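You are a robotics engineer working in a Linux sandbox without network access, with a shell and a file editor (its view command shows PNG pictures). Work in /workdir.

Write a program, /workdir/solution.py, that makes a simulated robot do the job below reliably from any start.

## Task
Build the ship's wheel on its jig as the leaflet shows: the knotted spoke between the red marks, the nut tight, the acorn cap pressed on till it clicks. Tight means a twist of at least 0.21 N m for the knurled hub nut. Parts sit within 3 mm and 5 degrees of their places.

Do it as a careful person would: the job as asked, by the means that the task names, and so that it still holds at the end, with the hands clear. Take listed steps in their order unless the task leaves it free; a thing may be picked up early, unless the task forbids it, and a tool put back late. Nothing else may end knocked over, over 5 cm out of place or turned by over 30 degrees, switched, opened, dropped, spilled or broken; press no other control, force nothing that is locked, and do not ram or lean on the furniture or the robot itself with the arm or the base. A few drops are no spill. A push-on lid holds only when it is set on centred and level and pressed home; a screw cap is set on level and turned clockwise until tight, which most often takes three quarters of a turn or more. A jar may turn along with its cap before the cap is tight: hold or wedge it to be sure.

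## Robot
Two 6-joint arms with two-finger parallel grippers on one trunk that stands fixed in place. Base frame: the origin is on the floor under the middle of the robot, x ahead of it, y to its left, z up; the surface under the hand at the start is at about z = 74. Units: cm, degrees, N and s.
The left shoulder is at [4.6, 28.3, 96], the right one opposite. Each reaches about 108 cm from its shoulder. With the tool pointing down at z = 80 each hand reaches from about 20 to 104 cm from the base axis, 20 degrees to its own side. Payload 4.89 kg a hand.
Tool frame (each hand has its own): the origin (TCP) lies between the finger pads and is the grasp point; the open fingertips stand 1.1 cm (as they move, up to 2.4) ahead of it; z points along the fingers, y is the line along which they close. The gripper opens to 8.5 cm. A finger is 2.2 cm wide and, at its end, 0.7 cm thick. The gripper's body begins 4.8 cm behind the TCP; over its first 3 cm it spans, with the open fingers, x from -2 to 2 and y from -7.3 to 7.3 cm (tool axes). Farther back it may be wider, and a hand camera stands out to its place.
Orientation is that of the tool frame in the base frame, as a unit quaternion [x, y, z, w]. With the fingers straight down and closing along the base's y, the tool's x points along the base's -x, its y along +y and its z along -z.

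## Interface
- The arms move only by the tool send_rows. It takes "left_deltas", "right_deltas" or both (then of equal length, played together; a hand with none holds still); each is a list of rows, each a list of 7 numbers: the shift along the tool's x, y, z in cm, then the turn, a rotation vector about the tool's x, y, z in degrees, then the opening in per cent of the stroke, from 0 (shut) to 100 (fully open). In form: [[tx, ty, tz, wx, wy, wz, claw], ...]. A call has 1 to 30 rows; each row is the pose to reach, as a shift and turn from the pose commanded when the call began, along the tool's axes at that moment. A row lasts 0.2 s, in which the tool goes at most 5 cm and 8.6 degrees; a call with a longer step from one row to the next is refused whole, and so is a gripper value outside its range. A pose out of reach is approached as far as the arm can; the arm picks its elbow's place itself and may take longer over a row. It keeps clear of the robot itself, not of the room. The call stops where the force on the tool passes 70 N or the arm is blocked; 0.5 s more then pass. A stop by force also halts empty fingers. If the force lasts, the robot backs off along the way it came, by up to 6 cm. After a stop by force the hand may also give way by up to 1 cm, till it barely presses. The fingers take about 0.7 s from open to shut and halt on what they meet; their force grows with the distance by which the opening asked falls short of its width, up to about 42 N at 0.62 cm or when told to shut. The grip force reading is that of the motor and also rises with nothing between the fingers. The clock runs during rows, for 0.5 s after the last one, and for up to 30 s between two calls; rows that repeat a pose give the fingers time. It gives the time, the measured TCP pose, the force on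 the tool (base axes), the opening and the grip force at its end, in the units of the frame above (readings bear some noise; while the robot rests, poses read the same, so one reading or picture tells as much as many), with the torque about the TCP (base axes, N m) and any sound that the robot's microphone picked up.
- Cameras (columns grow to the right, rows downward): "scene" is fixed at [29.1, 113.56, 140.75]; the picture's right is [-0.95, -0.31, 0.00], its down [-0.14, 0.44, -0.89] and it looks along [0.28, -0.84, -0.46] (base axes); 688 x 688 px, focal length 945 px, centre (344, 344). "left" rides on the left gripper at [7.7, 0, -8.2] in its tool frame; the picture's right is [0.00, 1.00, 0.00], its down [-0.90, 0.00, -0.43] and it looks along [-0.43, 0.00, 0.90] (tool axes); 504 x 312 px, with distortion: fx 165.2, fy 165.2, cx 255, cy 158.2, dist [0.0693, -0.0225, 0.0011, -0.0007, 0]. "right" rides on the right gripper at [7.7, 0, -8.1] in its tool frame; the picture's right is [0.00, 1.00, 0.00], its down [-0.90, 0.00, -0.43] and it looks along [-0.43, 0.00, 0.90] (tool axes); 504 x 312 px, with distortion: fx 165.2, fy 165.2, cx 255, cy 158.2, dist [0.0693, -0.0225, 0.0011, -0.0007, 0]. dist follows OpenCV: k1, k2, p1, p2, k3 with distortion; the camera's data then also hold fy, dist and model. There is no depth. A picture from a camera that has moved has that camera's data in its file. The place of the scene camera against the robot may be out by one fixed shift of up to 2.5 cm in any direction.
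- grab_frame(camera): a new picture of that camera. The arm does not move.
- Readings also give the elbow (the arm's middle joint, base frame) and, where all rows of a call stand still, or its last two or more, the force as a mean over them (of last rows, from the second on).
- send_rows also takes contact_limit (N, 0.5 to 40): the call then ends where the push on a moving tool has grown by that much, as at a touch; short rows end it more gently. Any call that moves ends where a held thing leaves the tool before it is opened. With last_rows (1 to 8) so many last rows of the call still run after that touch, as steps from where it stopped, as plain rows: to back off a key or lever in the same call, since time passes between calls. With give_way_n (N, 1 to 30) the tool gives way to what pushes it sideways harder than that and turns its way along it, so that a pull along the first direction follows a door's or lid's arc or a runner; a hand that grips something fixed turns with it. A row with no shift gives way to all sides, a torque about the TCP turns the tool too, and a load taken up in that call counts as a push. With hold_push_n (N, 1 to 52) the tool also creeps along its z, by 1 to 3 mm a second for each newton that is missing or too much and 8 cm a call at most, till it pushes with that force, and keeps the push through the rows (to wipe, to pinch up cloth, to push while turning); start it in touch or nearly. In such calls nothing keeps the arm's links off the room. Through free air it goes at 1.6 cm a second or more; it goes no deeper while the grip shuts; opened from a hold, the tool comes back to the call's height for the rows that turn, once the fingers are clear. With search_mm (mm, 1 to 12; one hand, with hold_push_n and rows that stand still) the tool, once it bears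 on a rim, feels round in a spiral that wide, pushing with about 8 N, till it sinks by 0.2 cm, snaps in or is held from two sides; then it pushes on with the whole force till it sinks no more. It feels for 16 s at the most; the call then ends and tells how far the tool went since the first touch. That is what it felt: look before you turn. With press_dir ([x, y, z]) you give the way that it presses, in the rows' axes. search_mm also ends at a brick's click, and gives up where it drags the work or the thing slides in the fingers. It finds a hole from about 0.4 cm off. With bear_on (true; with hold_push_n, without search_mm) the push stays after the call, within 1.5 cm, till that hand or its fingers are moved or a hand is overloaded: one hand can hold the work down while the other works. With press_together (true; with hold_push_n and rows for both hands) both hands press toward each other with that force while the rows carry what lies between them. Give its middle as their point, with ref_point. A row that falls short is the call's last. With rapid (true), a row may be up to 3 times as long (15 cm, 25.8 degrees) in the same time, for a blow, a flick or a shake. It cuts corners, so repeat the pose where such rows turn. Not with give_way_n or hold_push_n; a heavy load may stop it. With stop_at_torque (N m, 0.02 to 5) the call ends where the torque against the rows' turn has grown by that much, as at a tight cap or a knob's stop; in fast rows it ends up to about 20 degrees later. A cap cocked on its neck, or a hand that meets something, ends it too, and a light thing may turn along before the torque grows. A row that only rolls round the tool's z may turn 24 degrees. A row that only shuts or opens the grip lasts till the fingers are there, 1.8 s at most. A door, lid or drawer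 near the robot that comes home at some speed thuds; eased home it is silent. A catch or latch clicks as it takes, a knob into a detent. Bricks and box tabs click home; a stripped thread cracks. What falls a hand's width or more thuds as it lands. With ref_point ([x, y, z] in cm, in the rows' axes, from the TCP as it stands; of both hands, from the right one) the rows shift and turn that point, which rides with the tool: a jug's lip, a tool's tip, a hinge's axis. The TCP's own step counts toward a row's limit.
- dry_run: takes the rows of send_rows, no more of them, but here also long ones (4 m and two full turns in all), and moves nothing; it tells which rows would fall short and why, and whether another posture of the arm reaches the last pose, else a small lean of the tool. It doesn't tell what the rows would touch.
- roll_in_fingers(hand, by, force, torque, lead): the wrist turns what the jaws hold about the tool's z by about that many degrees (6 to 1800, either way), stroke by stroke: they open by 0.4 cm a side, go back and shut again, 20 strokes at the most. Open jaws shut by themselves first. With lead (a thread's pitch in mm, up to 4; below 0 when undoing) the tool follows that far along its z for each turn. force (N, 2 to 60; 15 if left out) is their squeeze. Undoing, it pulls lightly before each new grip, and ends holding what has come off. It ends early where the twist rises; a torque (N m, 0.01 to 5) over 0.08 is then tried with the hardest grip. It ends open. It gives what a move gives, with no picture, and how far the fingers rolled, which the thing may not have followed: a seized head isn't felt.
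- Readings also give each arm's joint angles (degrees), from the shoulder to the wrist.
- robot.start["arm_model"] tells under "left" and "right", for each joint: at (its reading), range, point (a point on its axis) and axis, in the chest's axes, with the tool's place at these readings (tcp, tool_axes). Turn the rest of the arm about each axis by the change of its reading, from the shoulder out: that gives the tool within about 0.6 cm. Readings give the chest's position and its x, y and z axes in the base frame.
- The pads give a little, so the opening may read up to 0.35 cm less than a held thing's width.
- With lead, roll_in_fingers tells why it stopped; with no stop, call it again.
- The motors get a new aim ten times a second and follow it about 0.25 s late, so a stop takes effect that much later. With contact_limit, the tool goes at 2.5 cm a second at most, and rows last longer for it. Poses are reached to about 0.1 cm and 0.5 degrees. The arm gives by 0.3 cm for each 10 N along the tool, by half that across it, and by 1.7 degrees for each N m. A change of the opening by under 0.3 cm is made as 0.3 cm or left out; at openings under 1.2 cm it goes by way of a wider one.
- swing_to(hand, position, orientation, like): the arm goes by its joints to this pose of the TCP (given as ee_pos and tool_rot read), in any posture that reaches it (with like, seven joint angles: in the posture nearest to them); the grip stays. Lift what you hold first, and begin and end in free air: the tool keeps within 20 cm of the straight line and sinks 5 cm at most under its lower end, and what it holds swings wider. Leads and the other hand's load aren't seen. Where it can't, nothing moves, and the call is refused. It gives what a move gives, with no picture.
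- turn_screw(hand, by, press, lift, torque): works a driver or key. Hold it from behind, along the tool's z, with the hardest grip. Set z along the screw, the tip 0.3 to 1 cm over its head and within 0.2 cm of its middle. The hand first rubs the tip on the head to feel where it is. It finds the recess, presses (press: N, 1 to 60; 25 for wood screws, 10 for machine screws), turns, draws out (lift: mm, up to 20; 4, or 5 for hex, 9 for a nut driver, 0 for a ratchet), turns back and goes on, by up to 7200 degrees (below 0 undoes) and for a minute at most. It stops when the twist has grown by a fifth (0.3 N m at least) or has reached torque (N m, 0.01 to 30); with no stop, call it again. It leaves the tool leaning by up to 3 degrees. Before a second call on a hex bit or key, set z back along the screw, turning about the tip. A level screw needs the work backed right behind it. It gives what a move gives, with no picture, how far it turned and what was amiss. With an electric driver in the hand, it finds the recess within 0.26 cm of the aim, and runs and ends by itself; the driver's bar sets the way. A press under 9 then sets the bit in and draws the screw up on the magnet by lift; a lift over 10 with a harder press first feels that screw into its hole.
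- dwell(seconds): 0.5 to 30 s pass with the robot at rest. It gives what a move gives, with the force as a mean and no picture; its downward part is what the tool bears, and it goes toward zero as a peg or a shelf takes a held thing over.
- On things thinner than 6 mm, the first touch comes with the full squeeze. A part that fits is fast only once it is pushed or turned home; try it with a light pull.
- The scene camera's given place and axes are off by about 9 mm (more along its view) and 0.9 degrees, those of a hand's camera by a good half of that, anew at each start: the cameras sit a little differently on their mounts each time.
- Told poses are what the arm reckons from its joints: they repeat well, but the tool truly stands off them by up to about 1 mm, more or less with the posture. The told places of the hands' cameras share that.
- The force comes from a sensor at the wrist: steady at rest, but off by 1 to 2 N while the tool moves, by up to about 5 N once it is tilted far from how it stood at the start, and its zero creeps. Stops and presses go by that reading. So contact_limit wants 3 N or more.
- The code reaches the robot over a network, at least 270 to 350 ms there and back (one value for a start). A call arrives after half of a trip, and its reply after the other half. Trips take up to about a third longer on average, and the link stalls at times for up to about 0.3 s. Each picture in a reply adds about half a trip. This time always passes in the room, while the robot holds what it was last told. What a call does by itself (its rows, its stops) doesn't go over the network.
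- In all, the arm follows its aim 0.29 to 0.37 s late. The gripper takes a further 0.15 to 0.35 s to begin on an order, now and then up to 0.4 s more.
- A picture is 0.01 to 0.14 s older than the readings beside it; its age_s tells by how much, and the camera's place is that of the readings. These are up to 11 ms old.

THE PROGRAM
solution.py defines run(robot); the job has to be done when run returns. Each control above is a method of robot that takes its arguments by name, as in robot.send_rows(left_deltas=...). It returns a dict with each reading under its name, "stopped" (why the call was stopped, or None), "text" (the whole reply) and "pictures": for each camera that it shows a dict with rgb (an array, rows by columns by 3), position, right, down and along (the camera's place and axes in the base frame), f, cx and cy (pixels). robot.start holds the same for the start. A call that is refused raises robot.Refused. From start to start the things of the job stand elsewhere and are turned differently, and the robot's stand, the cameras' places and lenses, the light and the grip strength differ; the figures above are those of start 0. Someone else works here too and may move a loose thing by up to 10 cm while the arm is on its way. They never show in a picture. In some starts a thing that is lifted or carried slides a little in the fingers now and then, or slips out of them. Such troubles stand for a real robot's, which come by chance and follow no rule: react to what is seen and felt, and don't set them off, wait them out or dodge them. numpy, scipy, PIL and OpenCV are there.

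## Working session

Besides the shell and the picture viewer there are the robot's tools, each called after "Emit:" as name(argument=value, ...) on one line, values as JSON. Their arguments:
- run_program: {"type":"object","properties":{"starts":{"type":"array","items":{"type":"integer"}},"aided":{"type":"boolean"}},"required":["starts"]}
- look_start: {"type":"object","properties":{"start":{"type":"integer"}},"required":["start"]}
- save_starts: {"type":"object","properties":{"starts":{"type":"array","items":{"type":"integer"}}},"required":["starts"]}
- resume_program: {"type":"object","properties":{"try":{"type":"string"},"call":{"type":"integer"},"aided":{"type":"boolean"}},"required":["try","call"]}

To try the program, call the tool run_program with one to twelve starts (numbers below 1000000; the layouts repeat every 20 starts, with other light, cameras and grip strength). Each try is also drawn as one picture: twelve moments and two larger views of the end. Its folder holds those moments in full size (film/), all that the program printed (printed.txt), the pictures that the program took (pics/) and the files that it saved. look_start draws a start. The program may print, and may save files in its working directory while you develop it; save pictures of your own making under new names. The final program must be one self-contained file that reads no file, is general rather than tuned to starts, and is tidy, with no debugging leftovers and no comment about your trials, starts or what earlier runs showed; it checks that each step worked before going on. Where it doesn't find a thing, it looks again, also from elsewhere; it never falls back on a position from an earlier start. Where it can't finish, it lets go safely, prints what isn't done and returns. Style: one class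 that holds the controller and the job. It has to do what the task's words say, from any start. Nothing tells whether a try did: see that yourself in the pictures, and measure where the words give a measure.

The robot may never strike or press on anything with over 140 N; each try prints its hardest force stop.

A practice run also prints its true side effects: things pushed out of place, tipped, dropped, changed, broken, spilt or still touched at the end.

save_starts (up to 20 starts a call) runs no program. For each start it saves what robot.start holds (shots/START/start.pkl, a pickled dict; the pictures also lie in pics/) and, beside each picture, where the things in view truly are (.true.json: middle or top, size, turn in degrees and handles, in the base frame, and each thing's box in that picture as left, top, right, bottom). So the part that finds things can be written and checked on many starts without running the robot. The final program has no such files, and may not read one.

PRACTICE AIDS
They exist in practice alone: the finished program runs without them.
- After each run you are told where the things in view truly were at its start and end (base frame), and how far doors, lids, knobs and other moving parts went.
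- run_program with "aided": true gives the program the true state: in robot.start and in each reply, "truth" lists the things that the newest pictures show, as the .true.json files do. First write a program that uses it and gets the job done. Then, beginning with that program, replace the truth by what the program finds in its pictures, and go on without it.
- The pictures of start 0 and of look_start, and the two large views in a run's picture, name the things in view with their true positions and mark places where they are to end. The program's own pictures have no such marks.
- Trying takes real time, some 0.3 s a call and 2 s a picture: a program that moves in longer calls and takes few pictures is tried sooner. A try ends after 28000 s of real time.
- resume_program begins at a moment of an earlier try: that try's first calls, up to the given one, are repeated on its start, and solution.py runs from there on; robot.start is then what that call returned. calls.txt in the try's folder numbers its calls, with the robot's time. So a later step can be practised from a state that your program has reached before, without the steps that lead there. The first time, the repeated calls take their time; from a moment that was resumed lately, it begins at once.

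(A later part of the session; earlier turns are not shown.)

Emit:
run_program(starts=[1014,1013,1001,1002], aided=true)

```text
start 1014: the program ran to its end; ended at 1234 s after 467 calls; force stops 0; side effects: none; picture: runs/015_start1014/film.png
truly, at the start (base frame, cm): knotted king spoke middle [73.0, -40.0, 76.1], turned -90.0 degrees; turned wheel spoke middle [70.8, 20.2, 76.1], turned 90.0 degrees; turned wheel spoke middle [75.7, 20.0, 76.1], turned 90.0 degrees; turned wheel spoke middle [80.6, 20.4, 76.1], turned 90.0 degrees; turned wheel spoke middle [85.7, 18.9, 76.1], turned 101.0 degrees; turned wheel spoke middle [90.4, 20.0, 76.1], turned 90.0 degrees; turned wheel spoke middle [95.3, 20.4, 76.1], turned 90.0 degrees; turned wheel spoke middle [100.2, 20.2, 76.1], turned 90.0 degrees; curved rim piece middle [98.7, -31.5, 76.3], turned 0.0 degrees; curved rim piece middle [98.7, -43.5, 76.3], turned 0.0 degrees; curved rim piece middle [92.5, -31.5, 76.3], turned 0.0 degrees; curved rim piece middle [92.5, -43.5, 76.3], turned 0.0 degrees; curved rim piece middle [86.3, -31.5, 76.3], turned 0.0 degrees; curved rim piece middle [86.3, -43.5, 76.3], turned 0.0 degrees; curved rim piece middle [80.1, -31.5, 76.3], turned 0.0 degrees; curved rim piece middle [80.1, -43.5, 76.3], turned 0.0 degrees
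truly, at the end (base frame, cm): knotted king spoke middle [95.4, -10.0, 78.3], turned 0.0 degrees; turned wheel spoke middle [85.5, -19.8, 78.3], turned -90.0 degrees; turned wheel spoke middle [92.5, -17.0, 78.3], turned -45.0 degrees; turned wheel spoke middle [78.5, -17.0, 78.3], turned -135.0 degrees; turned wheel spoke middle [75.6, -10.0, 78.3], turned 180.0 degrees; turned wheel spoke middle [78.5, -3.0, 78.3], turned 135.0 degrees; turned wheel spoke middle [85.5, -0.1, 78.3], turned 90.0 degrees; turned wheel spoke middle [92.5, -3.0, 78.3], turned 45.0 degrees; curved rim piece middle [94.9, -14.0, 78.5], turned -22.0 degrees; curved rim piece middle [95.0, -6.1, 78.5], turned 22.0 degrees; curved rim piece middle [76.0, -14.0, 78.5], turned -157.0 degrees; curved rim piece middle [89.4, -0.5, 78.5], turned 67.0 degrees; curved rim piece middle [81.5, -19.4, 78.5], turned -113.0 degrees; curved rim piece middle [76.0, -6.1, 78.5], turned 158.0 degrees; curved rim piece middle [89.4, -19.5, 78.5], turned -68.0 degrees; curved rim piece middle [81.6, -0.5, 78.5], turned 113.0 degrees
7 -2.2 t 1198.3  
way_out() -> [0. 0. 0.]
  #452 send_rows r n=5  [73.39, -31.07, 80.91] F [0.4, -0.2, 0.0] M [0.02, 0.08, -0.02] w 1.76 34.0 q7 -2.2 t 1200.3  
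pick(right) -> True 20s
  #453 send_rows r n=2  [73.32, -31.08, 86.99] F [0.3, -0.2, 0.4] M [0.03, 0.06, 0.0] w 1.76 33.6 q7 -2.2 t 1201.8  
  #454 send_rows r n=16  [85.47, -9.95, 86.81] F [0.4, -0.3, 0.6] M [0.04, 0.07, 0.04] w 1.76 33.9 q7 12.8 t 1206.0  
  #455 grab_frame
sight_held() -> {pose=[85.58 -10.00 84.15 y-30.0 l0.2] match=0.49 count=24}
sight_jig() -> {pose=[85.51 -10.04 76.56 y0.1 l0.2] match=0.56 count=1313}
  #456 send_rows r n=1  [85.42, -10.0, 86.77] F [0.3, -0.2, 0.7] M [0.03, 0.06, 0.01] w 1.76 34.2 q7 12.8 t 1208.2  
line_up(right) -> [85.39 -10.03 84.76 y0.2 l0.3] 10s
  #457 send_rows r n=16 {'contact_limit': 9} [85.41, -10.01, 84.88] F [-0.5, -0.2, 2.2] M [-0.02, 0.02, 0.03] w 1.76 33.8 q7 12.8 t 1212.5 stopped in row 16 (right hand): the force on the tool changed by as mu 
lower(right) -> True 11s
  #458 send_rows r n=1  [85.41, -10.01, 84.88] F [0.1, 0.0, 1.0] M [0.0, 0.03, 0.03] w 2.77 0.1 q7 12.8 t 1214.1  
  #459 send_rows r n=4  [85.38, -9.99, 88.35] F [0.5, -0.5, 0.1] M [0.05, 0.08, 0.01] w 2.77 0.0 q7 12.8 t 1216.0  
  #460 send_rows r n=1  [85.38, -9.99, 88.33] F [0.1, -0.6, 0.4] M [0.07, 0.03, 0.01] w 0.0 28.0 q7 12.8 t 1217.8  
  #461 send_rows r n=1  [85.54, -10.15, 87.69] F [0.3, -0.1, 0.9] M [0.01, 0.06, 0.02] w 0.0 27.2 q7 12.7 t 1219.0  
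  #462 send_rows r n=10 {'contact_limit': 5} [85.51, -10.09, 86.73] F [0.2, -0.3, 2.4] M [0.03, 0.05, 0.02] w 0.0 27.9 q7 12.8 t 1221.9 stopped in row 10 (right hand): the force on the tool changed by as mu 
  #463 send_rows r n=12 {'hold_push_n': 20} [85.56, -10.07, 86.56] F [-2.4, -0.5, 19.6] M [0.07, 0.13, 0.03] w 0.0 24.0 q7 12.7 t 1225.4  ['heard: snap']
  #464 send_rows r n=4  [85.51, -10.1, 89.41] F [0.1, -0.2, 0.7] M [0.02, 0.01, 0.01] w 0.0 27.9 q7 12.8 t 1227.2  
  #465 send_rows r n=1  [85.51, -10.1, 89.41] F [-0.2, -0.2, 0.4] M [0.01, -0.02, 0.02] w 4.0 0.0 q7 12.8 t 1229.0  
  #466 grab_frame
sight_jig() -> {pose=[85.50 -10.05 76.59 y0.0 l0.2] match=0.57 count=1433}
   sits 0.8416056632995605 0.8658018112182617 0.055671794353099706 -0.19982329203536153 -0.18528643269492306
sits(cap) -> True
seat(right) -> True 58s
MOVE True real 2050
The wheel is built: the nut is tight and the cap has clicked on.
  #467 send_rows r n=16  [52.12, -42.07, 104.15] F [0.0, -0.3, 1.1] M [0.03, 0.0, 0.0] w 4.0 0.1 q7 -17.1 t 1234.3

start 1013: the program ran to its end; ended at 98 s after 40 calls; force stops 0; side effects: none; picture: runs/015_start1013/film.png
truly, at the start (base frame, cm): knotted king spoke middle [73.0, -20.0, 76.1], turned -90.0 degrees; turned wheel spoke middle [70.8, 40.2, 76.1], turned 90.0 degrees; turned wheel spoke middle [75.7, 40.0, 76.1], turned 90.0 degrees; turned wheel spoke middle [80.6, 40.4, 76.1], turned 90.0 degrees; turned wheel spoke middle [85.5, 40.2, 76.1], turned 90.0 degrees; turned wheel spoke middle [90.4, 40.0, 76.1], turned 90.0 degrees; turned wheel spoke middle [95.3, 40.4, 76.1], turned 90.0 degrees; turned wheel spoke middle [100.2, 40.2, 76.1], turned 90.0 degrees; curved rim piece middle [98.7, -11.5, 76.3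], turned 0.0 degrees; curved rim piece middle [98.7, -23.5, 76.3], turned 0.0 degrees; curved rim piece middle [92.5, -11.5, 76.3], turned 0.0 degrees; curved rim piece middle [92.5, -23.5, 76.3], turned 0.0 degrees; curved rim piece middle [86.3, -11.5, 76.3], turned 0.0 degrees; curved rim piece middle [86.3, -23.5, 76.3], turned 0.0 degrees; curved rim piece middle [80.1, -11.5, 76.3], turned 0.0 degrees; curved rim piece middle [80.1, -23.5, 76.3], turned 0.0 degrees
truly, at the end (base frame, cm): knotted king spoke middle [73.0, -20.0, 76.1], turned -90.0 degrees; turned wheel spoke middle [70.8, 40.2, 76.1], turned 90.0 degrees; turned wheel spoke middle [75.7, 40.0, 76.1], turned 90.0 degrees; turned wheel spoke middle [80.6, 40.4, 76.1], turned 90.0 degrees; turned wheel spoke middle [85.5, 40.2, 76.1], turned 90.0 degrees; turned wheel spoke middle [90.4, 40.0, 76.1], turned 90.0 degrees; turned wheel spoke middle [95.3, 40.4, 76.1], turned 90.0 degrees; turned wheel spoke middle [100.2, 40.2, 76.1], turned 90.0 degrees; curved rim piece middle [98.7, -11.5, 76.3], turned 0.0 degrees; curved rim piece middle [98.7, -23.5, 76.3], turned 0.0 degrees; curved rim piece middle [92.5, -11.5, 76.3], turned 0.0 degrees; curved rim piece middle [92.5, -23.5, 76.3], turned 0.0 degrees; curved rim piece middle [86.3, -11.5, 76.3], turned 0.0 degrees; curved rim piece middle [86.3, -23.5, 76.3], turned 0.0 degrees; curved rim piece middle [80.1, -11.5, 76.3], turned 0.0 degrees; curved rim piece middle [80.1, -23.5, 76.3], turned 0.0 degrees
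5}, {name=rim piece pose=[82.17 -11.46 75.21 y-0.1 l0.0] match=0.88 count=108}, {name=rim piece pose=[69.83 -23.43 75.21 y-0.2 l0.1] match=0.89 count=104}, {name=rim piece pose=[76.00 -11.47 75.22 y-0.2 l0.0] match=0.80 count=105}, {name=rim piece pose=[82.16 -23.45 75.20 y0.1 l0.1] match=0.95 count=86}, {name=rim piece pose=[88.32 -23.46 75.20 y0.0 l0.1] match=0.90 count=81}, {name=nut pose=[72.46 -6.00 75.21 y-0.0 l0.0] match=0.56 count=83}) 3s
STOCK {'king spoke': 0, 'spoke': 0, 'rim piece': 8, 'hub plate': 0, 'nut': 1, 'cap': 0}
  #35 send_rows r n=14  [51.99, -42.03, 103.99] F [-0.5, 0.5, -0.1] M [-0.08, -0.05, -0.01] w 8.53 0.1 q7 -16.9 t 82.2  
  #36 send_rows l n=10  [85.76, 34.98, 92.13] F [0.8, -0.2, 0.5] M [0.03, 0.1, -0.02] w 8.53 0.0 q7 -4.2 t 85.3  
  #37 grab_frame
recognise() -> ({name=spoke pose=[90.16 30.06 75.22 y89.9 l0.0] match=0.89 count=145}, {name=king spoke pose=[95.04 30.46 75.22 y90.0 l0.0] match=0.92 count=137}, {name=spoke pose=[80.40 30.45 75.22 y90.0 l0.0] match=0.84 count=148}, {name=spoke pose=[99.91 30.26 75.22 y89.8 l0.0] match=0.79 count=143}, {name=spoke pose=[85.29 30.27 75.21 y89.9 l0.0] match=0.76 count=146}, {name=spoke pose=[75.55 30.07 75.20 y90.0 l0.1] match=0.71 count=147}, {name=hub plate pose=[73.35 25.78 75.23 y0.0 l0.2] match=0.72 count=143}, {name=spoke pose=[70.66 30.26 75.21 y90.1 l0.1] match=0.71 count=145}) 4s
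STOCK {'king spoke': 1, 'spoke': 6, 'rim piece': 8, 'hub plate': 1, 'nut': 1, 'cap': 0}
  #38 send_rows l n=3  [94.03, 37.12, 92.48] F [-0.1, -0.1, 0.5] M [0.02, -0.01, -0.02] w 8.53 0.1 q7 -5.5 t 90.3  
  #39 grab_frame
recognise() -> ({name=spoke pose=[85.33 30.26 75.22 y90.0 l0.0] match=0.84 count=149}, {name=spoke pose=[95.06 30.46 75.21 y89.9 l0.0] match=0.86 count=144}, {name=spoke pose=[99.95 30.28 75.21 y90.1 l0.0] match=0.85 count=142}, {name=spoke pose=[90.20 30.08 75.21 y89.9 l0.2] match=0.74 count=146}, {name=spoke pose=[80.42 30.47 75.20 y89.9 l0.1] match=0.71 count=146}, {name=cap pose=[97.75 26.51 75.22 y-0.0 l0.0] match=1.00 count=39}) 3s
STOCK {'king spoke': 1, 'spoke': 6, 'rim piece': 8, 'hub plate': 1, 'nut': 1, 'cap': 1}
STATE 39 open 19
Stopped: no king spoke can be brought to its seat. Not done: king spoke, spoke, spoke, spoke, spoke, spoke, spoke, spoke, rim piece, rim piece, rim piece, rim piece, rim piece, rim piece, rim piece, rim piece, hub plate, nut, cap.
  #40 send_rows l n=14  [51.94, 42.0, 103.91] F [0.7, 0.2, 0.2] M [-0.01, 0.1, -0.01] w 8.53 0.0 q7 -16.9 t 97.7

start 1001: the program ran to its end; ended at 1180 s after 433 calls; force stops 0; side effects: none; picture: runs/015_start1001/film.png
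truly, at the start (base frame, cm): knotted king spoke middle [58.0, -40.0, 76.1], turned -90.0 degrees; turned wheel spoke middle [55.8, 20.2, 76.1], turned 90.0 degrees; turned wheel spoke middle [60.7, 20.0, 76.1], turned 90.0 degrees; turned wheel spoke middle [65.6, 20.4, 76.1], turned 90.0 degrees; turned wheel spoke middle [70.5, 20.2, 76.1], turned 90.0 degrees; turned wheel spoke middle [75.4, 20.0, 76.1], turned 90.0 degrees; turned wheel spoke middle [80.3, 20.4, 76.1], turned 90.0 degrees; turned wheel spoke middle [85.2, 20.2, 76.1], turned 90.0 degrees; curved rim piece middle [83.7, -31.5, 76.3], turned 0.0 degrees; curved rim piece middle [83.7, -43.5, 76.3], turned 0.0 degrees; curved rim piece middle [77.5, -31.5, 76.3], turned 0.0 degrees; curved rim piece middle [77.5, -43.5, 76.3], turned 0.0 degrees; curved rim piece middle [71.3, -31.5, 76.3], turned 0.0 degrees; curved rim piece middle [71.3, -43.5, 76.3], turned 0.0 degrees; curved rim piece middle [65.1, -31.5, 76.3], turned 0.0 degrees; curved rim piece middle [65.1, -43.5, 76.3], turned 0.0 degrees
truly, at the end (base frame, cm): knotted king spoke middle [80.5, -10.0, 78.3], turned 0.0 degrees; turned wheel spoke middle [77.4, -3.1, 78.3], turned 45.0 degrees; turned wheel spoke middle [63.5, -3.1, 78.3], turned 135.0 degrees; turned wheel spoke middle [70.4, -0.2, 78.3], turned 90.0 degrees; turned wheel spoke middle [77.5, -17.0, 78.3], turned -45.0 degrees; turned wheel spoke middle [70.5, -20.0, 78.3], turned -90.0 degrees; turned wheel spoke middle [60.6, -10.1, 78.3], turned -180.0 degrees; turned wheel spoke middle [63.5, -17.0, 78.3], turned -135.0 degrees; curved rim piece middle [80.0, -14.0, 78.5], turned -23.0 degrees; curved rim piece middle [66.5, -0.5, 78.5], turned 113.0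 degrees; curved rim piece middle [74.5, -19.6, 78.5], turned -67.0 degrees; curved rim piece middle [74.3, -0.5, 78.5], turned 67.0 degrees; curved rim piece middle [66.6, -19.6, 78.5], turned -113.0 degrees; curved rim piece middle [61.0, -14.0, 78.5], turned -157.0 degrees; curved rim piece middle [80.0, -6.1, 78.5], turned 23.0 degrees; curved rim piece middle [60.9, -6.1, 78.5], turned 158.0 degrees
8, -0.02, 0.0] w 8.53 0.1 q7 11.0 t 1136.7  
  #414 grab_frame
recognise() -> ()
STOCK {'king spoke': 0, 'spoke': 0, 'rim piece': 0, 'hub plate': 0, 'nut': 0, 'cap': 0}
  #415 send_rows l n=11  [51.95, 42.03, 104.02] F [0.8, 0.1, -0.2] M [0.01, 0.11, 0.01] w 8.53 0.1 q7 -16.9 t 1140.5  
  #416 send_rows r n=9  [81.67, -37.12, 92.06] F [-1.0, 0.1, 0.7] M [-0.04, -0.19, 0.0] w 8.53 0.1 q7 -5.9 t 1143.4  
  #417 grab_frame
recognise() -> ()
STOCK {'king spoke': 0, 'spoke': 0, 'rim piece': 0, 'hub plate': 0, 'nut': 0, 'cap': 0}
  #418 send_rows r n=11  [52.01, -42.04, 103.98] F [-0.1, 0.7, -0.4] M [-0.1, -0.03, 0.0] w 8.53 0.0 q7 -16.9 t 1147.3  
  #419 send_rows l n=11  [81.56, 16.89, 92.13] F [0.0, -0.1, 0.6] M [0.01, 0.0, 0.0] w 8.53 0.0 q7 8.3 t 1150.6  
  #420 grab_frame
recognise() -> ()
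STOCK {'king spoke': 0, 'spoke': 0, 'rim piece': 0, 'hub plate': 0, 'nut': 0, 'cap': 0}
  #421 send_rows l n=13  [52.0, 42.06, 103.92] F [0.8, -0.5, 0.0] M [0.08, 0.11, 0.01] w 8.53 0.0 q7 -17.0 t 1154.9  
  #422 send_rows r n=5  [62.76, -43.11, 92.1] F [-0.3, 0.5, 0.9] M [-0.08, -0.1, 0.02] w 8.53 0.1 q7 -13.5 t 1157.0  
  #423 grab_frame
recognise() -> ()
STOCK {'king spoke': 0, 'spoke': 0, 'rim piece': 0, 'hub plate': 0, 'nut': 0, 'cap': 0}
  #424 send_rows r n=6  [51.97, -42.04, 103.96] F [0.0, 0.1, 0.1] M [0.0, -0.03, -0.02] w 8.53 0.2 q7 -16.9 t 1159.9  
  #425 send_rows l n=7  [62.52, 22.87, 92.06] F [0.0, -0.6, 0.8] M [0.07, -0.01, -0.01] w 8.53 0.0 q7 5.5 t 1162.3  
  #426 grab_frame
recognise() -> ()
STOCK {'king spoke': 0, 'spoke': 0, 'rim piece': 0, 'hub plate': 0, 'nut': 0, 'cap': 0}
  #427 send_rows l n=8  [52.0, 42.04, 103.92] F [0.9, -0.7, 0.1] M [0.13, 0.11, -0.02] w 8.53 0.0 q7 -17.0 t 1165.7  
  #428 send_rows r n=9  [83.75, -47.09, 92.15] F [-0.4, 0.6, 0.6] M [-0.12, -0.12, 0.02] w 8.53 0.0 q7 -12.6 t 1168.5  
  #429 grab_frame
recognise() -> ()
STOCK {'king spoke': 0, 'spoke': 0, 'rim piece': 0, 'hub plate': 0, 'nut': 0, 'cap': 0}
  #430 send_rows r n=11  [51.92, -42.06, 103.97] F [0.5, 0.3, -0.3] M [-0.04, 0.07, 0.0] w 8.53 0.0 q7 -16.9 t 1172.5  
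  #431 send_rows l n=10  [83.56, 26.89, 92.14] F [-0.2, -1.0, 0.3] M [0.16, -0.06, -0.01] w 8.53 0.0 q7 1.2 t 1175.6  
  #432 grab_frame
recognise() -> ()
STOCK {'king spoke': 0, 'spoke': 0, 'rim piece': 0, 'hub plate': 0, 'nut': 0, 'cap': 0}
Stopped: no cap is to be seen. Not done: cap.
  #433 send_rows l n=12  [52.01, 42.05, 103.94] F [0.7, -0.3, -0.1] M [0.04, 0.05, 0.01] w 8.53 0.1 q7 -16.9 t 1179.8

start 1002: the program ran to its end; ended at 3838 s after 1443 calls; force stops 0; side effects: wheel jig was pushed out of place; picture: runs/015_start1002/film.png
truly, at the start (base frame, cm): knotted king spoke middle [58.0, -25.0, 76.1], turned -90.0 degrees; turned wheel spoke middle [55.8, 35.2, 76.1], turned 90.0 degrees; turned wheel spoke middle [60.7, 35.0, 76.1], turned 90.0 degrees; turned wheel spoke middle [65.6, 35.4, 76.1], turned 90.0 degrees; turned wheel spoke middle [70.5, 35.2, 76.1], turned 90.0 degrees; turned wheel spoke middle [75.4, 35.0, 76.1], turned 90.0 degrees; turned wheel spoke middle [80.3, 35.4, 76.1], turned 90.0 degrees; turned wheel spoke middle [85.2, 35.2, 76.1], turned 90.0 degrees; curved rim piece middle [83.7, -16.5, 76.3], turned 0.0 degrees; curved rim piece middle [83.7, -28.5, 76.3], turned 0.0 degrees; curved rim piece middle [77.5, -16.5, 76.3], turned 0.0 degrees; curved rim piece middle [77.5, -28.5, 76.3], turned 0.0 degrees; curved rim piece middle [71.3, -16.5, 76.3], turned 0.0 degrees; curved rim piece middle [71.3, -28.5, 76.3], turned 0.0 degrees; curved rim piece middle [65.1, -16.5, 76.3], turned 0.0 degrees; curved rim piece middle [65.4, -27.5, 76.3], turned -174.0 degrees
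truly, at the end (base frame, cm): knotted king spoke middle [77.2, -4.0, 78.3], turned 7.0 degrees; turned wheel spoke middle [61.3, -13.2, 78.3], turned -128.0 degrees; turned wheel spoke middle [59.5, 0.7, 78.3], turned 142.0 degrees; turned wheel spoke middle [75.1, -11.3, 78.3], turned -38.0 degrees; turned wheel spoke middle [66.1, 4.5, 78.3], turned 97.0 degrees; turned wheel spoke middle [57.5, -6.6, 78.3], turned -173.0 degrees; turned wheel spoke middle [73.4, 2.5, 78.3], turned 52.0 degrees; turned wheel spoke middle [68.6, -15.1, 78.3], turned -82.0 degrees; curved rim piece middle [83.8, -16.5, 76.3], turned 0.0 degrees; curved rim piece middle [76.0, -21.9, 76.3], turned -135.0 degrees; curved rim piece middle [72.5, -14.2, 78.5], turned -60.0 degrees; curved rim piece middle [62.1, 3.6, 78.5], turned 121.0 degrees; curved rim piece middle [76.2, -0.1, 78.5], turned 30.0 degrees; curved rim piece middle [58.5, -24.9, 76.3], turned -133.0 degrees; curved rim piece middle [63.9, -22.4, 76.3], turned 31.0 degrees; curved rim piece middle [58.8, -10.6, 77.7], turned -44.0 degrees
7.3 l0.1] match=0.53 count=857}
  #1428 send_rows r n=1  [58.16, -10.54, 82.96] F [0.6, -0.2, 0.3] M [0.04, 0.1, 0.04] w 2.56 31.4 q7 80.1 t 3794.7  
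  #1429 grab_frame
sight_held() -> {pose=[67.26 -5.43 80.44 y-150.2 l0.1] match=0.67 count=85}
sight_jig() -> {pose=[67.23 -5.32 76.63 y7.4 l0.1] match=0.55 count=844}
  #1430 send_rows r n=1  [58.16, -10.53, 82.96] F [0.9, -0.3, 0.5] M [0.05, 0.15, 0.04] w 2.56 30.5 q7 80.1 t 3796.6  
line_up(right) -> [58.13 -10.52 79.94 y-61.8 l0.5] 8s
  #1431 send_rows r n=22 {'contact_limit': 9} [58.17, -10.48, 81.36] F [0.5, -0.2, 1.9] M [0.03, 0.06, 0.05] w 2.56 30.7 q7 80.1 t 3800.3 stopped in row 15 (right hand): the force on the tool changed by as mu 
  #1432 send_rows r n=5 {'hold_push_n': 10, 'search_mm': 2.5, 'press_dir': [-0.008568666788619573, -0.006521463150833874, 0.999942022553232]} [57.39, -10.57, 81.33] F [-1.1, -2.7, 8.1] M [-0.02, 0.06, 0.01] w 2.56 31.2 q7 75.2 t 3815.8  ['the right tool went since the first touch: [-0.8, -0.08, 0.0]']
lower(right) -> False 112s
  #1433 send_rows r n=2  [58.05, -10.43, 82.55] F [0.3, 0.3, 0.1] M [-0.03, 0.07, 0.04] w 2.56 31.0 q7 81.4 t 3817.2  
seat(right) -> False 407s
  #1434 send_rows r n=1  [58.06, -10.44, 83.4] F [0.6, -0.1, 0.0] M [0.02, 0.11, 0.03] w 2.56 31.2 q7 81.4 t 3818.6  
  #1435 send_rows r n=14  [75.78, -22.02, 80.31] F [0.3, 0.0, -0.1] M [0.0, 0.05, 0.05] w 2.56 30.7 q7 51.9 t 3822.4  
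  #1436 grab_frame
sight_held() -> {pose=[83.28 -14.72 77.70 y-135.1 l0.6] match=0.80 count=85}
  #1437 send_rows r n=13 {'contact_limit': 6} [75.79, -22.02, 77.74] F [0.0, -0.2, 1.8] M [0.03, 0.01, 0.04] w 2.56 30.9 q7 51.7 t 3826.5 stopped in row 13 (right hand): the force on the tool changed by as mu 
  #1438 send_rows r n=1  [75.79, -22.03, 77.74] F [0.1, -0.5, 0.6] M [0.07, 0.05, 0.03] w 3.56 0.0 q7 51.7 t 3828.2  
  #1439 send_rows r n=4  [75.77, -22.02, 81.19] F [0.1, 0.0, 0.0] M [-0.01, 0.04, 0.03] w 3.56 0.1 q7 51.7 t 3830.0  
  #1440 grab_frame
lay_down(right) -> None 30s
set_aside() -> None 30s
  #1441 send_rows r n=8  [69.83, -4.94, 97.1] F [0.7, -0.6, 0.1] M [0.08, 0.11, 0.02] w 8.48 0.1 q7 18.3 t 3833.1  
  #1442 grab_frame
sight_jig() -> {pose=[67.31 -5.31 76.65 y7.3 l0.1] match=0.74 count=1710}
MOVE False real 12067
Stopped: too many moves went wrong. Not done: rim piece, rim piece, rim piece, rim piece, rim piece, hub plate, nut, cap.
  #1443 send_rows r n=13  [52.04, -41.97, 104.05] F [0.6, 0.1, 0.4] M [-0.03, 0.11, 0.03] w 8.48 0.0 q7 -16.9 t 3837.5
```

```bash
cd /workdir; cat > dev/summ.sh <<'E'
#!/bin/bash
# compact per-move summary
grep -vE "^  #|^STOCK|^recognise|^way_out|^sight_jig|^STATE|^hand_eye" $1/printed.txt | sed -E 's/hold=\{opening=[0-9.]+ //; s/part=\{name=//; s/match=/m/g; s/count=/n/g; s/entry=.*target=/->/; s/pose=//g; s/ +/ /g; s/([0-9]\.[0-9]{2})[0-9]+/\1/g' | awk '/^plan/{printf "\n"} {printf "%s | ", $0}' | sed -E 's/plan\(\) -> //; s/ -> /:/g; s/\((left|right)\)//g; s/sight_held\(\)/held/g' | cut -c1-${2:-420}; echo
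E
chmod +x dev/summ.sh; dev/summ.sh runs/015_start1002 520 | head -16
```

```text
find_jig():[70.67 4.84 76.45 y-0.1 l0.5] | calibrate:True 21s | calibrate:True 28s | 
{cost=1.55 hand=right turn=0 tilt=0 roll=0} spin=0 ->[70.53 4.86 77.37 y0.0 l0.0] king spoke [58.06 -15.03 75.16 y-90.2 l0.0] m0.65 n146}} | pick:True 15s | held:{[70.39 4.90 79.97 y-0.2 l0.5] m0.66 n103} | line_up:[80.09 5.03 79.90 y-0.1 l0.5] 13s | lower:True 9s |  sits 0.68 0.66 0.06 -0.10 0.07 | sits(king spoke):True | seat:True 26s | MOVE True real 126 | 
{cost=1.61 hand=left turn=0 tilt=0 roll=0} spin=0 ->[70.53 4.86 77.37 y-45.0 l0.0] spoke [65.62 25.40 75.16 y89.9 l0.0] m0.88 n148}} | pick:True 15s | held:{[70.65 4.54 79.82 y-44.9 l0.1] m0.73 n100} | line_up:[77.27 -1.72 79.94 y-44.9 l0.5] 13s | lower:True 11s |  sits 0.89 0.90 0.03 -0.16 0.02 | sits(spoke):True | seat:True 28s | MOVE True real 260 | 
{cost=1.71 hand=left turn=0 tilt=0 roll=0} spin=0 ->[70.53 4.86 77.37 y-135.0 l0.0] spoke [55.87 25.08 75.17 y90.0 l0.0] m0.93 n149}} | pick:True 21s | held:{[70.41 4.59 79.89 y-134.9 l0.5] m0.77 n101} | line_up:[63.99 -1.88 80.22 y-135.0 l0.7] 12s | lower:True 57s |  sits 0.89 0.89 0.03 -0.12 -0.00 | sits(spoke):True | seat:True 75s | MOVE True real 356 | 
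{cost=1.95 hand=left turn=0 tilt=0 roll=0} spin=0 ->[70.53 4.86 77.37 y135.0 l0.0] spoke [60.69 24.90 75.16 y89.7 l0.1] m0.84 n147}} | pick:True 19s | held:{[70.48 4.75 79.91 y134.8 l0.3] m0.72 n100} | line_up:[63.80 11.39 79.93 y134.9 l0.3] 7s | lower:True 26s |  sits 0.85 0.86 0.05 -0.31 0.01 | sits(spoke):True | seat:True 39s | MOVE True real 414 | 
{cost=1.97 hand=left turn=0 tilt=0 roll=0} spin=0 ->[70.53 4.86 77.37 y90.0 l0.0] spoke [70.51 25.19 75.17 y89.9 l0.1] m0.84 n147}} | pick:True 14s | held:{[70.60 4.74 79.96 y89.9 l0.5] m0.71 n98} | line_up:[70.38 14.30 79.87 y89.9 l0.6] 9s | lower:True 17s |  sits 0.78 0.78 0.08 -0.17 -0.03 | sits(spoke):True | seat:True 34s | MOVE True real 462 | 
{cost=2.02 hand=left turn=0 tilt=0 roll=0} spin=0 ->[70.53 4.86 77.37 y45.0 l0.0] spoke [80.35 25.33 75.16 y90.0 l0.0] m0.94 n149}} | pick:True 16s | held:{[70.58 4.82 79.97 y45.0 l0.7] m0.81 n98} | line_up:[77.08 11.61 79.92 y45.0 l0.6] 11s | lower:True 12s |  sits 0.86 0.86 0.04 -0.13 0.00 | sits(spoke):True | seat:True 30s | MOVE True real 507 | 
{cost=2.13 hand=left turn=0 tilt=0 roll=0} spin=0 ->[70.53 4.86 77.37 y-90.0 l0.0] spoke [85.20 25.16 75.17 y89.8 l0.0] m0.87 n144}} | pick:True 19s | held:{[70.54 4.52 79.82 y-89.9 l0.2] m0.74 n99} | line_up:[70.67 -4.62 79.98 y-90.0 l0.4] 14s | lower:True 40s |  sits 0.86 0.85 0.03 -0.02 0.01 | sits(spoke):True | seat:True 62s | MOVE True real 589 | 
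{cost=2.25 hand=left turn=0 tilt=0 roll=0} spin=0 ->[70.53 4.86 77.37 y-180.0 l0.0] spoke [75.44 25.00 75.17 y89.9 l0.1] m0.90 n146}} | pick:True 19s | held:{[70.31 4.69 79.85 y179.9 l0.4] m0.73 n100} | line_up:[61.07 4.73 80.01 y180.0 l0.3] 17s | lower:True 36s |  sits 0.85 0.87 0.02 -0.26 0.04 | sits(spoke):True | seat:True 60s | MOVE True real 668 | 
{cost=1.84 hand=right turn=270 tilt=0 roll=0} spin=0 ->[70.53 4.86 77.37 y112.5 l0.0] rim piece [67.33 -28.57 75.16 y0.1 l0.1] m0.87 n118}} | pick:True 26s | held:{[70.61 4.89 80.20 y112.7 l0.6] m0.63 n85} | held:{[70.18 4.87 80.61 y113.4 l2.0] m0.66 n81} | held:{[70.39 4.98 80.47 y112.7 l0.3] m0.59 n82} | line_up:[66.78 14.95 79.85 y21.2 l0.9] 21s | lower:True 126s |  sits 0.78 0.75 0.11 -0.15 -0.04 | sits(rim piece):True | seat:True 157s | MOVE True real 851 | 
{cost=1.85 hand=right turn=90 tilt=0 roll=0} spin=0 ->[70.53 4.86 77.37 y-67.5 l0.0] rim piece [67.29 -16.54 75.16 y-0.1 l0.1] m0.90 n118}} | pick:True 17s | held:{[70.47 4.69 80.49 y-67.9 l2.4] m0.64 n86} | held:{[70.56 4.91 80.20 y-66.6 l1.8] m0.66 n89} | held:{[70.43 4.91 80.29 y-67.5 l0.4] m0.66 n89} | line_up:[74.52 -4.77 79.91 y22.3 l1.1] 13s | lower:True 13s |  sits 0.80 0.80 0.04 -0.02 0.00 | sits(rim piece):True | seat:True 34s | MOVE True real 903 | 
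{cost=2.01 hand=right turn=90 tilt=0 roll=0} spin=0 ->[70.53 4.86 77.37 y22.5 l0.0] rim piece [61.09 -16.53 75.16 y-0.1 l0.1] m0.88 n109}} | pick:True 17s | held:{[70.47 4.80 80.29 y22.5 l0.3] m0.75 n85} | line_up:[80.16 9.06 79.87 y112.2 l0.2] 11s | lower:True 47s |  sits 0.87 0.89 0.08 -0.10 0.02 | sits(rim piece):True | seat:True 66s | MOVE True real 985 | 
{cost=1.87 hand=right turn=90 tilt=0 roll=0} spin=0 ->[70.53 4.86 77.37 y-157.5 l0.0] rim piece [75.61 -26.37 75.16 y-173.7 l0.1] m0.91 n106}} | pick:True 19s | held:{[70.13 5.57 79.97 y-158.0 l5.2] m0.47 n83} | held:{[70.51 4.73 80.34 y-157.6 l0.9] m0.46 n83} | line_up:[60.89 0.41 80.50 y-67.1 l4.3] 16s | lower:False 37s | held:{[70.43 5.00 80.18 y-156.0 l3.9] m0.49 n82} | held:{[70.45 4.68 80.44 y-156.0 l1.1] m0.57 n80} | line_up:[60.80 -0.03 80.74 y-67.2 l0.9] 23s | lower:False 24s | held:{[70.43 4.56 80.10 y-15
{cost=1.93 hand=right turn=90 tilt=0 roll=0} spin=0 ->[67.40 -5.64 77.51 y-144.3 l0.3] rim piece [61.12 -28.49 75.16 y-0.3 l0.1] m0.91 n116}} | pick:True 16s | held:{[69.75 -6.37 83.90 y-145.9 l4.9] m0.50 n85} | line_up:None 17s | seat:False 17s | held:{[77.67 -20.72 74.60 y-132.4 l4.0] m0.72 n84} | lay_down:None 36s | set_aside():None 36s | find_jig():[67.20 -5.02 76.66 y8.8 l0.0] | MOVE False real 1359 | 
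{cost=1.77 hand=right turn=90 tilt=0 roll=0} spin=0 ->[67.20 -5.02 77.46 y-148.7 l0.0] rim piece [77.77 -20.71 75.25 y-132.2 l0.0] m0.93 n116}} | pick:True 14s | held:{[67.09 -4.94 80.48 y-148.4 l0.5] m0.63 n85} | line_up:[58.25 -10.60 79.94 y-58.8 l0.6] 9s | lower:False 102s | held:{[67.28 -5.20 80.51 y-148.7 l0.6] m0.71 n85} | line_up:[58.18 -10.51 80.01 y-59.2 l1.2] 5s | lower:False 101s | held:{[67.18 -4.87 80.57 y-147.9 l0.5] m0.67 n84} | line_up:[58.19 -10.53 79.99 y-59.6 l1.1] 13s | lower:False 112s | seat:F
{cost=1.57 hand=right turn=90 tilt=0 roll=0} spin=0 ->[67.20 -5.02 77.46 y-148.7 l0.0] rim piece [65.48 -17.48 75.24 y-134.8 l0.1] m0.84 n102}} | pick:True 10s | held:{[67.13 -4.99 80.38 y-148.7 l0.5] m0.64 n86} | line_up:[58.24 -10.57 79.92 y-58.8 l0.1] 8s | lower:False 96s | held:{[67.22 -5.07 80.53 y-148.7 l1.2] m0.61 n84} | line_up:[58.28 -10.72 79.89 y-58.7 l1.3] 5s | lower:False 95s | held:{[67.21 -5.24 80.13 y-148.2 l0.4] m0.67 n84} | held:{[67.09 -5.16 80.26 y-148.9 l0.4] m0.64 n84} | line_up:[58.26 -10.65 
```

View /workdir/runs/015_start1002/film.png

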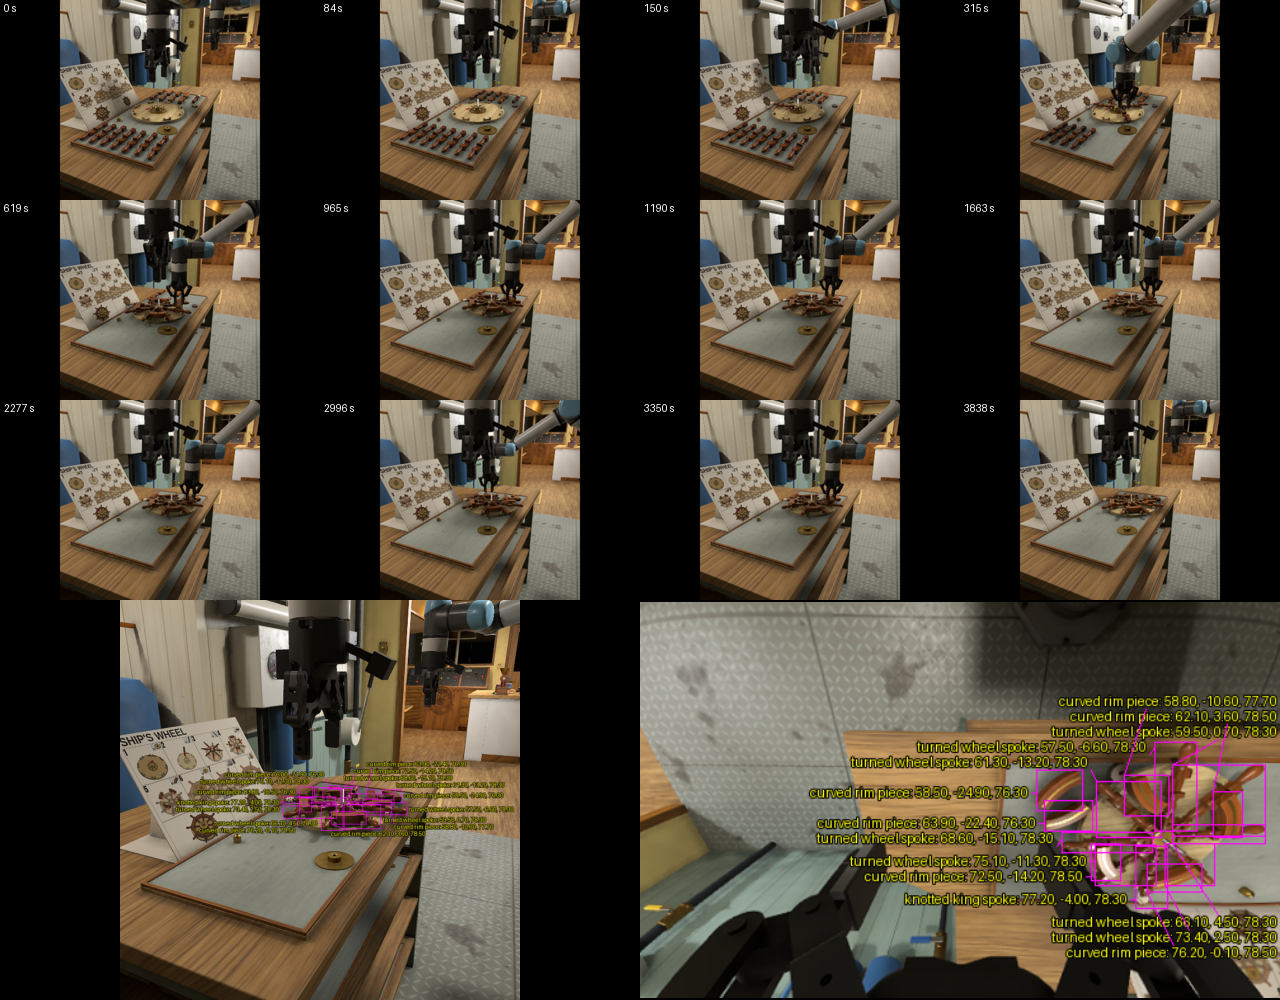

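```bash
cd /workdir; f=runs/015_start1002/printed.txt; n=$(grep -n "y-157.5 l0.0\]) target" $f | head -1 | cut -d: -f1); sed -n "$((n-45)),$((n+75))p" $f | sed -E "s/'press_dir[^}]*//; s/ q7 [^ ]*//; s/ +/ /g; s/send_rows //" | cut -c1-250
```

```text
 #226 r n=1 [74.48, -4.69, 82.91] F [0.5, -0.1, -0.1] M [0.0, 0.06, 0.02] w 2.56 30.4 t 525.1 
 #227 grab_frame
sight_held() -> {pose=[70.43 4.91 80.29 y-67.5 l0.4] match=0.66 count=89}
sight_jig() -> {pose=[70.48 4.87 76.58 y-0.1 l0.1] match=0.62 count=796}
 #228 r n=1 [74.53, -4.79, 82.9] F [0.1, 0.1, -0.3] M [-0.02, 0.02, 0.02] w 2.56 30.7 t 527.0 
line_up(right) -> [74.52 -4.77 79.91 y22.3 l1.1] 13s
 #229 r n=22 {'contact_limit': 9} [74.59, -4.76, 79.91] F [0.0, 0.4, 0.9] M [-0.07, -0.01, 0.03] w 2.56 30.7 t 532.7 stopped in row 22 (right hand): the force on the tool changed by as mu 
lower(right) -> True 13s
 #230 r n=1 [74.59, -4.76, 79.91] F [0.5, -0.3, 0.2] M [0.02, 0.07, 0.03] w 3.56 0.0 t 534.3 
 #231 r n=4 [74.57, -4.76, 83.38] F [0.1, -0.3, -0.5] M [0.03, 0.01, 0.01] w 3.56 0.0 t 536.1 
 #232 grab_frame
sight_jig() -> {pose=[70.48 4.91 76.57 y-0.1 l0.1] match=0.62 count=898}
 sits 0.8012363314628601 0.8095014691352844 0.040633238523889746 -0.02213639859856187 0.003823152697194132
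sits(rim piece) -> True
seat(right) -> True 34s
MOVE True real 903
STATE 232 open 9
plan() -> {cost=2.01 hand=right hold={opening=3.50 turn=90 tilt=0 roll=0} spin=0 entry=(2, rim piece, [0.00 0.00 0.80 y22.5 l0.0]) target=[70.53 4.86 77.37 y22.5 l0.0] part={name=rim piece pose=[61.09 -16.53 75.16 y-0.1 l0.1] match=0.88 count=109}}
 #233 r n=13 [71.56, -16.55, 81.24] F [0.4, 0.0, 0.1] M [-0.02, 0.06, 0.02] w 3.56 0.0 t 540.5 
 #234 grab_frame
 #235 r n=1 [71.62, -16.51, 80.19] F [0.1, -0.3, 0.1] M [0.03, 0.02, 0.02] w 3.56 0.0 t 542.3 
 #236 r n=7 {'contact_limit': 8} [71.62, -16.53, 77.76] F [0.4, -0.1, 0.4] M [0.0, 0.06, 0.01] w 3.56 0.0 t 544.7 
 #237 r n=1 [71.61, -16.53, 77.77] F [0.6, 0.1, 0.4] M [-0.01, 0.07, 0.01] w 2.56 30.6 t 546.3 
way_out() -> [-0. -0.7 0. ]
 #238 r n=6 [71.65, -17.25, 80.7] F [0.1, -0.1, -0.5] M [0.0, 0.0, 0.02] w 2.56 31.3 t 548.5 
pick(right) -> True 17s
 #239 r n=1 [71.6, -17.23, 83.22] F [-0.1, -0.5, -0.9] M [0.06, 0.0, 0.01] w 2.56 30.9 t 549.8 
 #240 r n=17 [80.22, 8.91, 82.91] F [0.2, -0.1, -0.2] M [0.01, 0.04, 0.03] w 2.56 31.0 t 554.2 
 #241 grab_frame
sight_held() -> {pose=[70.47 4.80 80.29 y22.5 l0.3] match=0.75 count=85}
sight_jig() -> {pose=[70.54 4.96 76.52 y0.0 l0.1] match=0.61 count=859}
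 #242 r n=1 [80.11, 9.09, 82.94] F [0.2, -0.3, -0.1] M [0.02, 0.03, 0.02] w 2.56 30.7 t 556.1 
line_up(right) -> [80.16 9.06 79.87 y112.2 l0.2] 11s
 #243 r n=22 {'contact_limit': 9} [80.21, 9.05, 80.58] F [0.2, -0.2, -0.3] M [0.04, 0.04, 0.02] w 2.56 30.4 t 560.8 stopped in row 19 (right hand): the force on the tool changed by as mu 
 #244 r n=5 {'hold_push_n': 10, 'search_mm': 2.5, } [80.39, 9.04, 79.92] F [-0.6, -0.9, 1.2] M [0.02, -0.01, 0.06] w 2.56 30.5 t 567.0 stopped in row 5 (right hand): it sank and bears again, or is held fro ['the right tool went since the first touch:
lower(right) -> True 47s
 #245 r n=1 [80.41, 9.09, 79.84] F [0.2, -0.1, 0.4] M [0.01, 0.03, 0.01] w 3.56 0.0 t 568.8 
 #246 r n=4 [80.42, 9.12, 83.39] F [0.2, -0.1, 0.0] M [0.0, 0.02, 0.01] w 3.56 0.0 t 570.6 
 #247 grab_frame
sight_jig() -> {pose=[70.55 4.94 76.54 y0.0 l0.1] match=0.60 count=944}
 sits 0.875865638256073 0.8982684016227722 0.08491271110704258 -0.10062934089908993 0.029690927317858495
sits(rim piece) -> True
seat(right) -> True 66s
MOVE True real 985
STATE 247 open 8
plan() -> {cost=1.87 hand=right hold={opening=3.50 turn=90 tilt=0 roll=0} spin=0 entry=(2, rim piece, [0.00 0.00 0.80 y-157.5 l0.0]) target=[70.53 4.86 77.37 y-157.5 l0.0] part={name=rim piece pose=[75.61 -26.37 75.16 y-173.7 l0.1] match=0.91 count=1
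 #248 r n=21 [67.96, -20.39, 83.19] F [0.1, 0.2, -0.1] M [-0.02, 0.02, 0.0] w 3.56 0.0 t 576.6 
 #249 r n=8 [65.05, -27.49, 81.26] F [0.0, -0.3, 0.2] M [0.03, 0.0, 0.02] w 3.56 0.1 t 579.2 
 #250 grab_frame
 #251 r n=1 [65.03, -27.46, 80.26] F [0.2, -0.2, 0.0] M [0.03, 0.03, 0.02] w 3.56 0.0 t 581.0 
 #252 r n=7 {'contact_limit': 8} [65.02, -27.5, 77.77] F [0.3, 0.0, 0.7] M [-0.01, 0.05, 0.02] w 3.56 0.0 t 583.4 
 #253 r n=1 [65.1, -27.46, 77.73] F [-0.3, 0.0, 0.8] M [-0.01, 0.01, 0.02] w 2.56 30.5 t 585.2 
way_out() -> [0. 0. 0.]
 #254 r n=5 [65.12, -27.47, 80.68] F [0.1, -0.3, -0.7] M [0.06, 0.01, 0.01] w 2.56 30.8 t 587.2 
pick(right) -> True 19s
 #255 r n=1 [65.07, -27.45, 82.83] F [-0.1, -0.3, -0.5] M [0.04, -0.01, 0.01] w 2.56 30.9 t 588.5 
 #256 r n=15 [60.7, 0.86, 82.9] F [0.3, -0.3, 0.0] M [0.04, 0.05, 0.02] w 2.52 31.3 t 592.6 
 #257 grab_frame
sight_held() -> {pose=[70.13 5.57 79.97 y-158.0 l5.2] match=0.47 count=83}
sight_jig() -> {pose=[70.42 4.99 76.61 y0.0 l0.2] match=0.56 count=822}
 #258 r n=1 [60.96, 0.33, 83.33] F [-0.5, 0.4, -0.1] M [-0.06, -0.06, 0.0] w 2.52 30.4 t 594.5 
 #259 grab_frame
sight_held() -> {pose=[70.51 4.73 80.34 y-157.6 l0.9] match=0.46 count=83}
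sight_jig() -> {pose=[70.41 4.98 76.62 y-0.0 l0.2] match=0.57 count=801}
 #260 r n=1 [60.94, 0.4, 83.56] F [0.2, -0.1, -0.5] M [0.0, 0.03, -0.01] w 2.52 30.6 t 596.4 
line_up(right) -> [60.89 0.41 80.50 y-67.1 l4.3] 16s
 #261 r n=22 {'contact_limit': 9} [60.99, 0.5, 82.43] F [1.8, 1.2, 1.2] M [0.02, -0.12, 0.1] w 2.52 30.2 t 599.5 stopped in row 12 (right hand): the force on the tool changed by as mu 
 #262 r n=5 {'hold_push_n': 10, 'search_mm': 2.5, } [60.84, 0.54, 81.74] F [1.4, -0.5, 2.1] M [-0.02, -0.07, 0.06] w 2.52 30.6 t 606.0 stopped in row 5 (right hand): it sank and bears again, or is held fro ['the right tool went since the first touch:
lower(right) -> False 37s
 #263 r n=2 [60.9, 0.62, 83.17] F [2.3, 6.7, -7.2] M [0.23, 0.19, 0.45] w 2.52 31.1 t 607.4 
 #264 r n=1 [60.94, 0.48, 83.33] F [-0.2, 6.8, -4.4] M [0.2, 0.17, 0.47] w 2.52 30.9 t 608.6 
 #265 grab_frame
sight_held() -> {pose=[70.43 5.00 80.18 y-156.0 l3.9] match=0.49 count=82}
sight_jig() -> {pose=[70.31 4.66 76.62 y0.9 l0.1] match=0.52 count=837}
 #266 r n=1 [61.01, 0.06, 83.61] F [4.9, 7.7, -4.1] M [0.24, -0.03, 0.43] w 2.52 31.3 t 610.6 
 #267 grab_frame
sight_held() -> {pose=[70.45 4.68 80.44 y-156.0 l1.1] match=0.57 count=80}
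sight_jig() -> {pose=[70.24 4.62 76.62 y1.0 l0.1] match=0.51 count=904}
 #268 r n=1 [60.96, 0.03, 83.8] F [6.9, 6.1, -2.8] M [0.25, -0.13, 0.29] w 2.56 31.0 t 612.5 
line_up(right) -> [60.80 -0.03 80.74 y-67.2 l0.9] 23s
 #269 r n=22 {'contact_limit': 9} [60.91, -0.03, 83.12] F [3.0, 3.1, -1.1] M [0.11, -0.01, 0.17] w 2.56 30.6 t 615.2 stopped in row 10 (right hand): the force on the tool changed by as mu 
 #270 r n=5 {'hold_push_n': 10, 'search_mm': 2.5, } [60.89, 0.2, 82.4] F [0.7, -0.3, 1.1] M [0.04, -0.02, 0.08] w 2.52 31.1 t 618.5 stopped in row 5 (right hand): it sank and bears again, or is held fro ['the right tool went since the first touch: [0
lower(right) -> False 24s
 #271 r n=2 [60.89, 0.1, 83.56] F [4.0, 5.5, -4.6] M [0.3, 0.08, 0.35] w 2.52 31.2 t 620.0 
 #272 r n=1 [60.9, 0.32, 83.69] F [-2.9, 1.0, -1.7] M [0.1, 0.2, 0.17] w 2.52 30.8 t 621.3 
 #273 grab_frame
sight_held() -> {pose=[70.43 4.56 80.10 y-156.5 l0.5] match=0.68 count=80}
sight_jig() -> {pose=[70.32 4.54 76.50 y0.7 l0.2] match=0.28 count=914}
line_up(right) -> None 7s
seat(right) -> False 123s
 #274 r n=1 [60.91, 0.35, 83.81] F [-2.3, -0.2, -1.9] M [0.09, 0.2, 0.07] w 2.52 31.3 t 623.5 
 #275 r n=11 [58.76, -12.94, 82.05] F [4.4, 13.6, 13.6] M [0.33, -0.33, 0.51] w 2.6 31.0 t 626.7 
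 #276 grab_frame
sight_held() -> {pose=[65.82 -5.21 78.61 y-132.0 l2.4] match=0.73 count=83}
 #277 r n=16 {'contact_limit': 6} [58.8, -12.89, 81.91] F [1.9, 4.0, -1.3] M [0.23, 0.0, 0.18] w 2.6 30.9 t 628.7 stopped in row 3 (right hand): the force on the tool changed by as muc 
 #278 r n=1 [58.86, -12.87, 81.96] F [0.4, -0.3, 0.0] M [0.05, 0.07, 0.02] w 3.64 0.0 t 631.2 
 #279 r n=4 [58.73, -13.02, 85.4] F [0.6, 0.0, -0.1] M [-0.01, 0.09, 0.01] w 3.64 0.0 t 633.0 
 #280 grab_frame
lay_down(right) -> None 52s
set_aside() -> None 52s
 #281 r n=8 [73.13, 4.88, 97.02] F [0.2, -0.8, 0.4] M [0.09, 0.01, -0.02] w 8.52 0.1 t 636.3 
 #282 grab_frame
sight_jig() -> {pose=[70.49 4.92 76.58 y0.2 l0.0] match=0.07 count=1711}
 #283 r n=2 [67.84, 4.88, 102.87] F [0.7, -0.1, -0.1] M [0.01, 0.12, 0.02] w 8.52 0.1 t 638.5 
 #284 grab_frame
find_jig() -> [67.40 -5.65 76.71 y13.2 l0.3]
MOVE False real 1186
STATE 284 open 8
 #285 r n=6 [62.13, -12.65, 92.15] F [0.4, -0.7, 0.5] M [0.09, 0.05, 0.01] w 8.52 0.0 t 641.7 
 #286 grab_frame
recognise() -> ({name=rim piece pose=[54.98 -27.57 75.30 y30.7 l0.0] match=0.86 count=105}, {name=rim piece pose=[73.39 -16.49 75.30 y-0.4 l0.0] match=0.86 count=61}, {name=nut pose=[55.36 -14.83 75.30 y-0.0 l0.0] match=0.59 count=86}) 2s
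STOCK {'king spoke': 0, 'spoke': 0, 'rim piece': 4, 'hub plate': 1, 'nut': 1, 'cap': 1}
 #287 r n=3 [54.04, -9.51, 92.22] F [0.5, -0.6, 0.3] M [0.08, 0.07, -0.01] w 8.52 0.1 t 645.5 
 #288 grab_frame
recognise() -> ({name=nut pose=[55.37 -14.77 75.31 y-0.0 l0.0] match=0.55 count=83})
STOCK {'king spoke': 0, 'spoke': 0, 'rim piece': 4, 'hub plate': 1, 'nut': 1, 'cap': 1}
 #289 r n=5 [64.03, -25.71, 92.29] F [0.1, -0.5, 0.0] M [0.03, 0.02, -0.01] w 8.52 0.0 t 649.6 
 #290 grab_frame
recognise() -> ({name=rim piece pose=[73.36 -28.54 75.30 y-0.0 l0.1] match=0.83 count=118}, {name=rim piece pose=[61.01 -28.48 75.29 y-0.3 l0.1] match=0.89 count=109}, {name=rim piece pose=[55.02 -27.65 75.30 y30.7 l0.1] match=0.77 count=99}, {name=r
STOCK {'king spoke': 0, 'spoke': 0, 'rim piece': 4, 'hub plate': 1, 'nut': 1, 'cap': 1}
 #291 r n=3 [73.4, -30.61, 92.28] F [-0.1, -0.6, 0.3] M [0.05, -0.03, -0.01] w 8.52 0.1 t 653.9 
```

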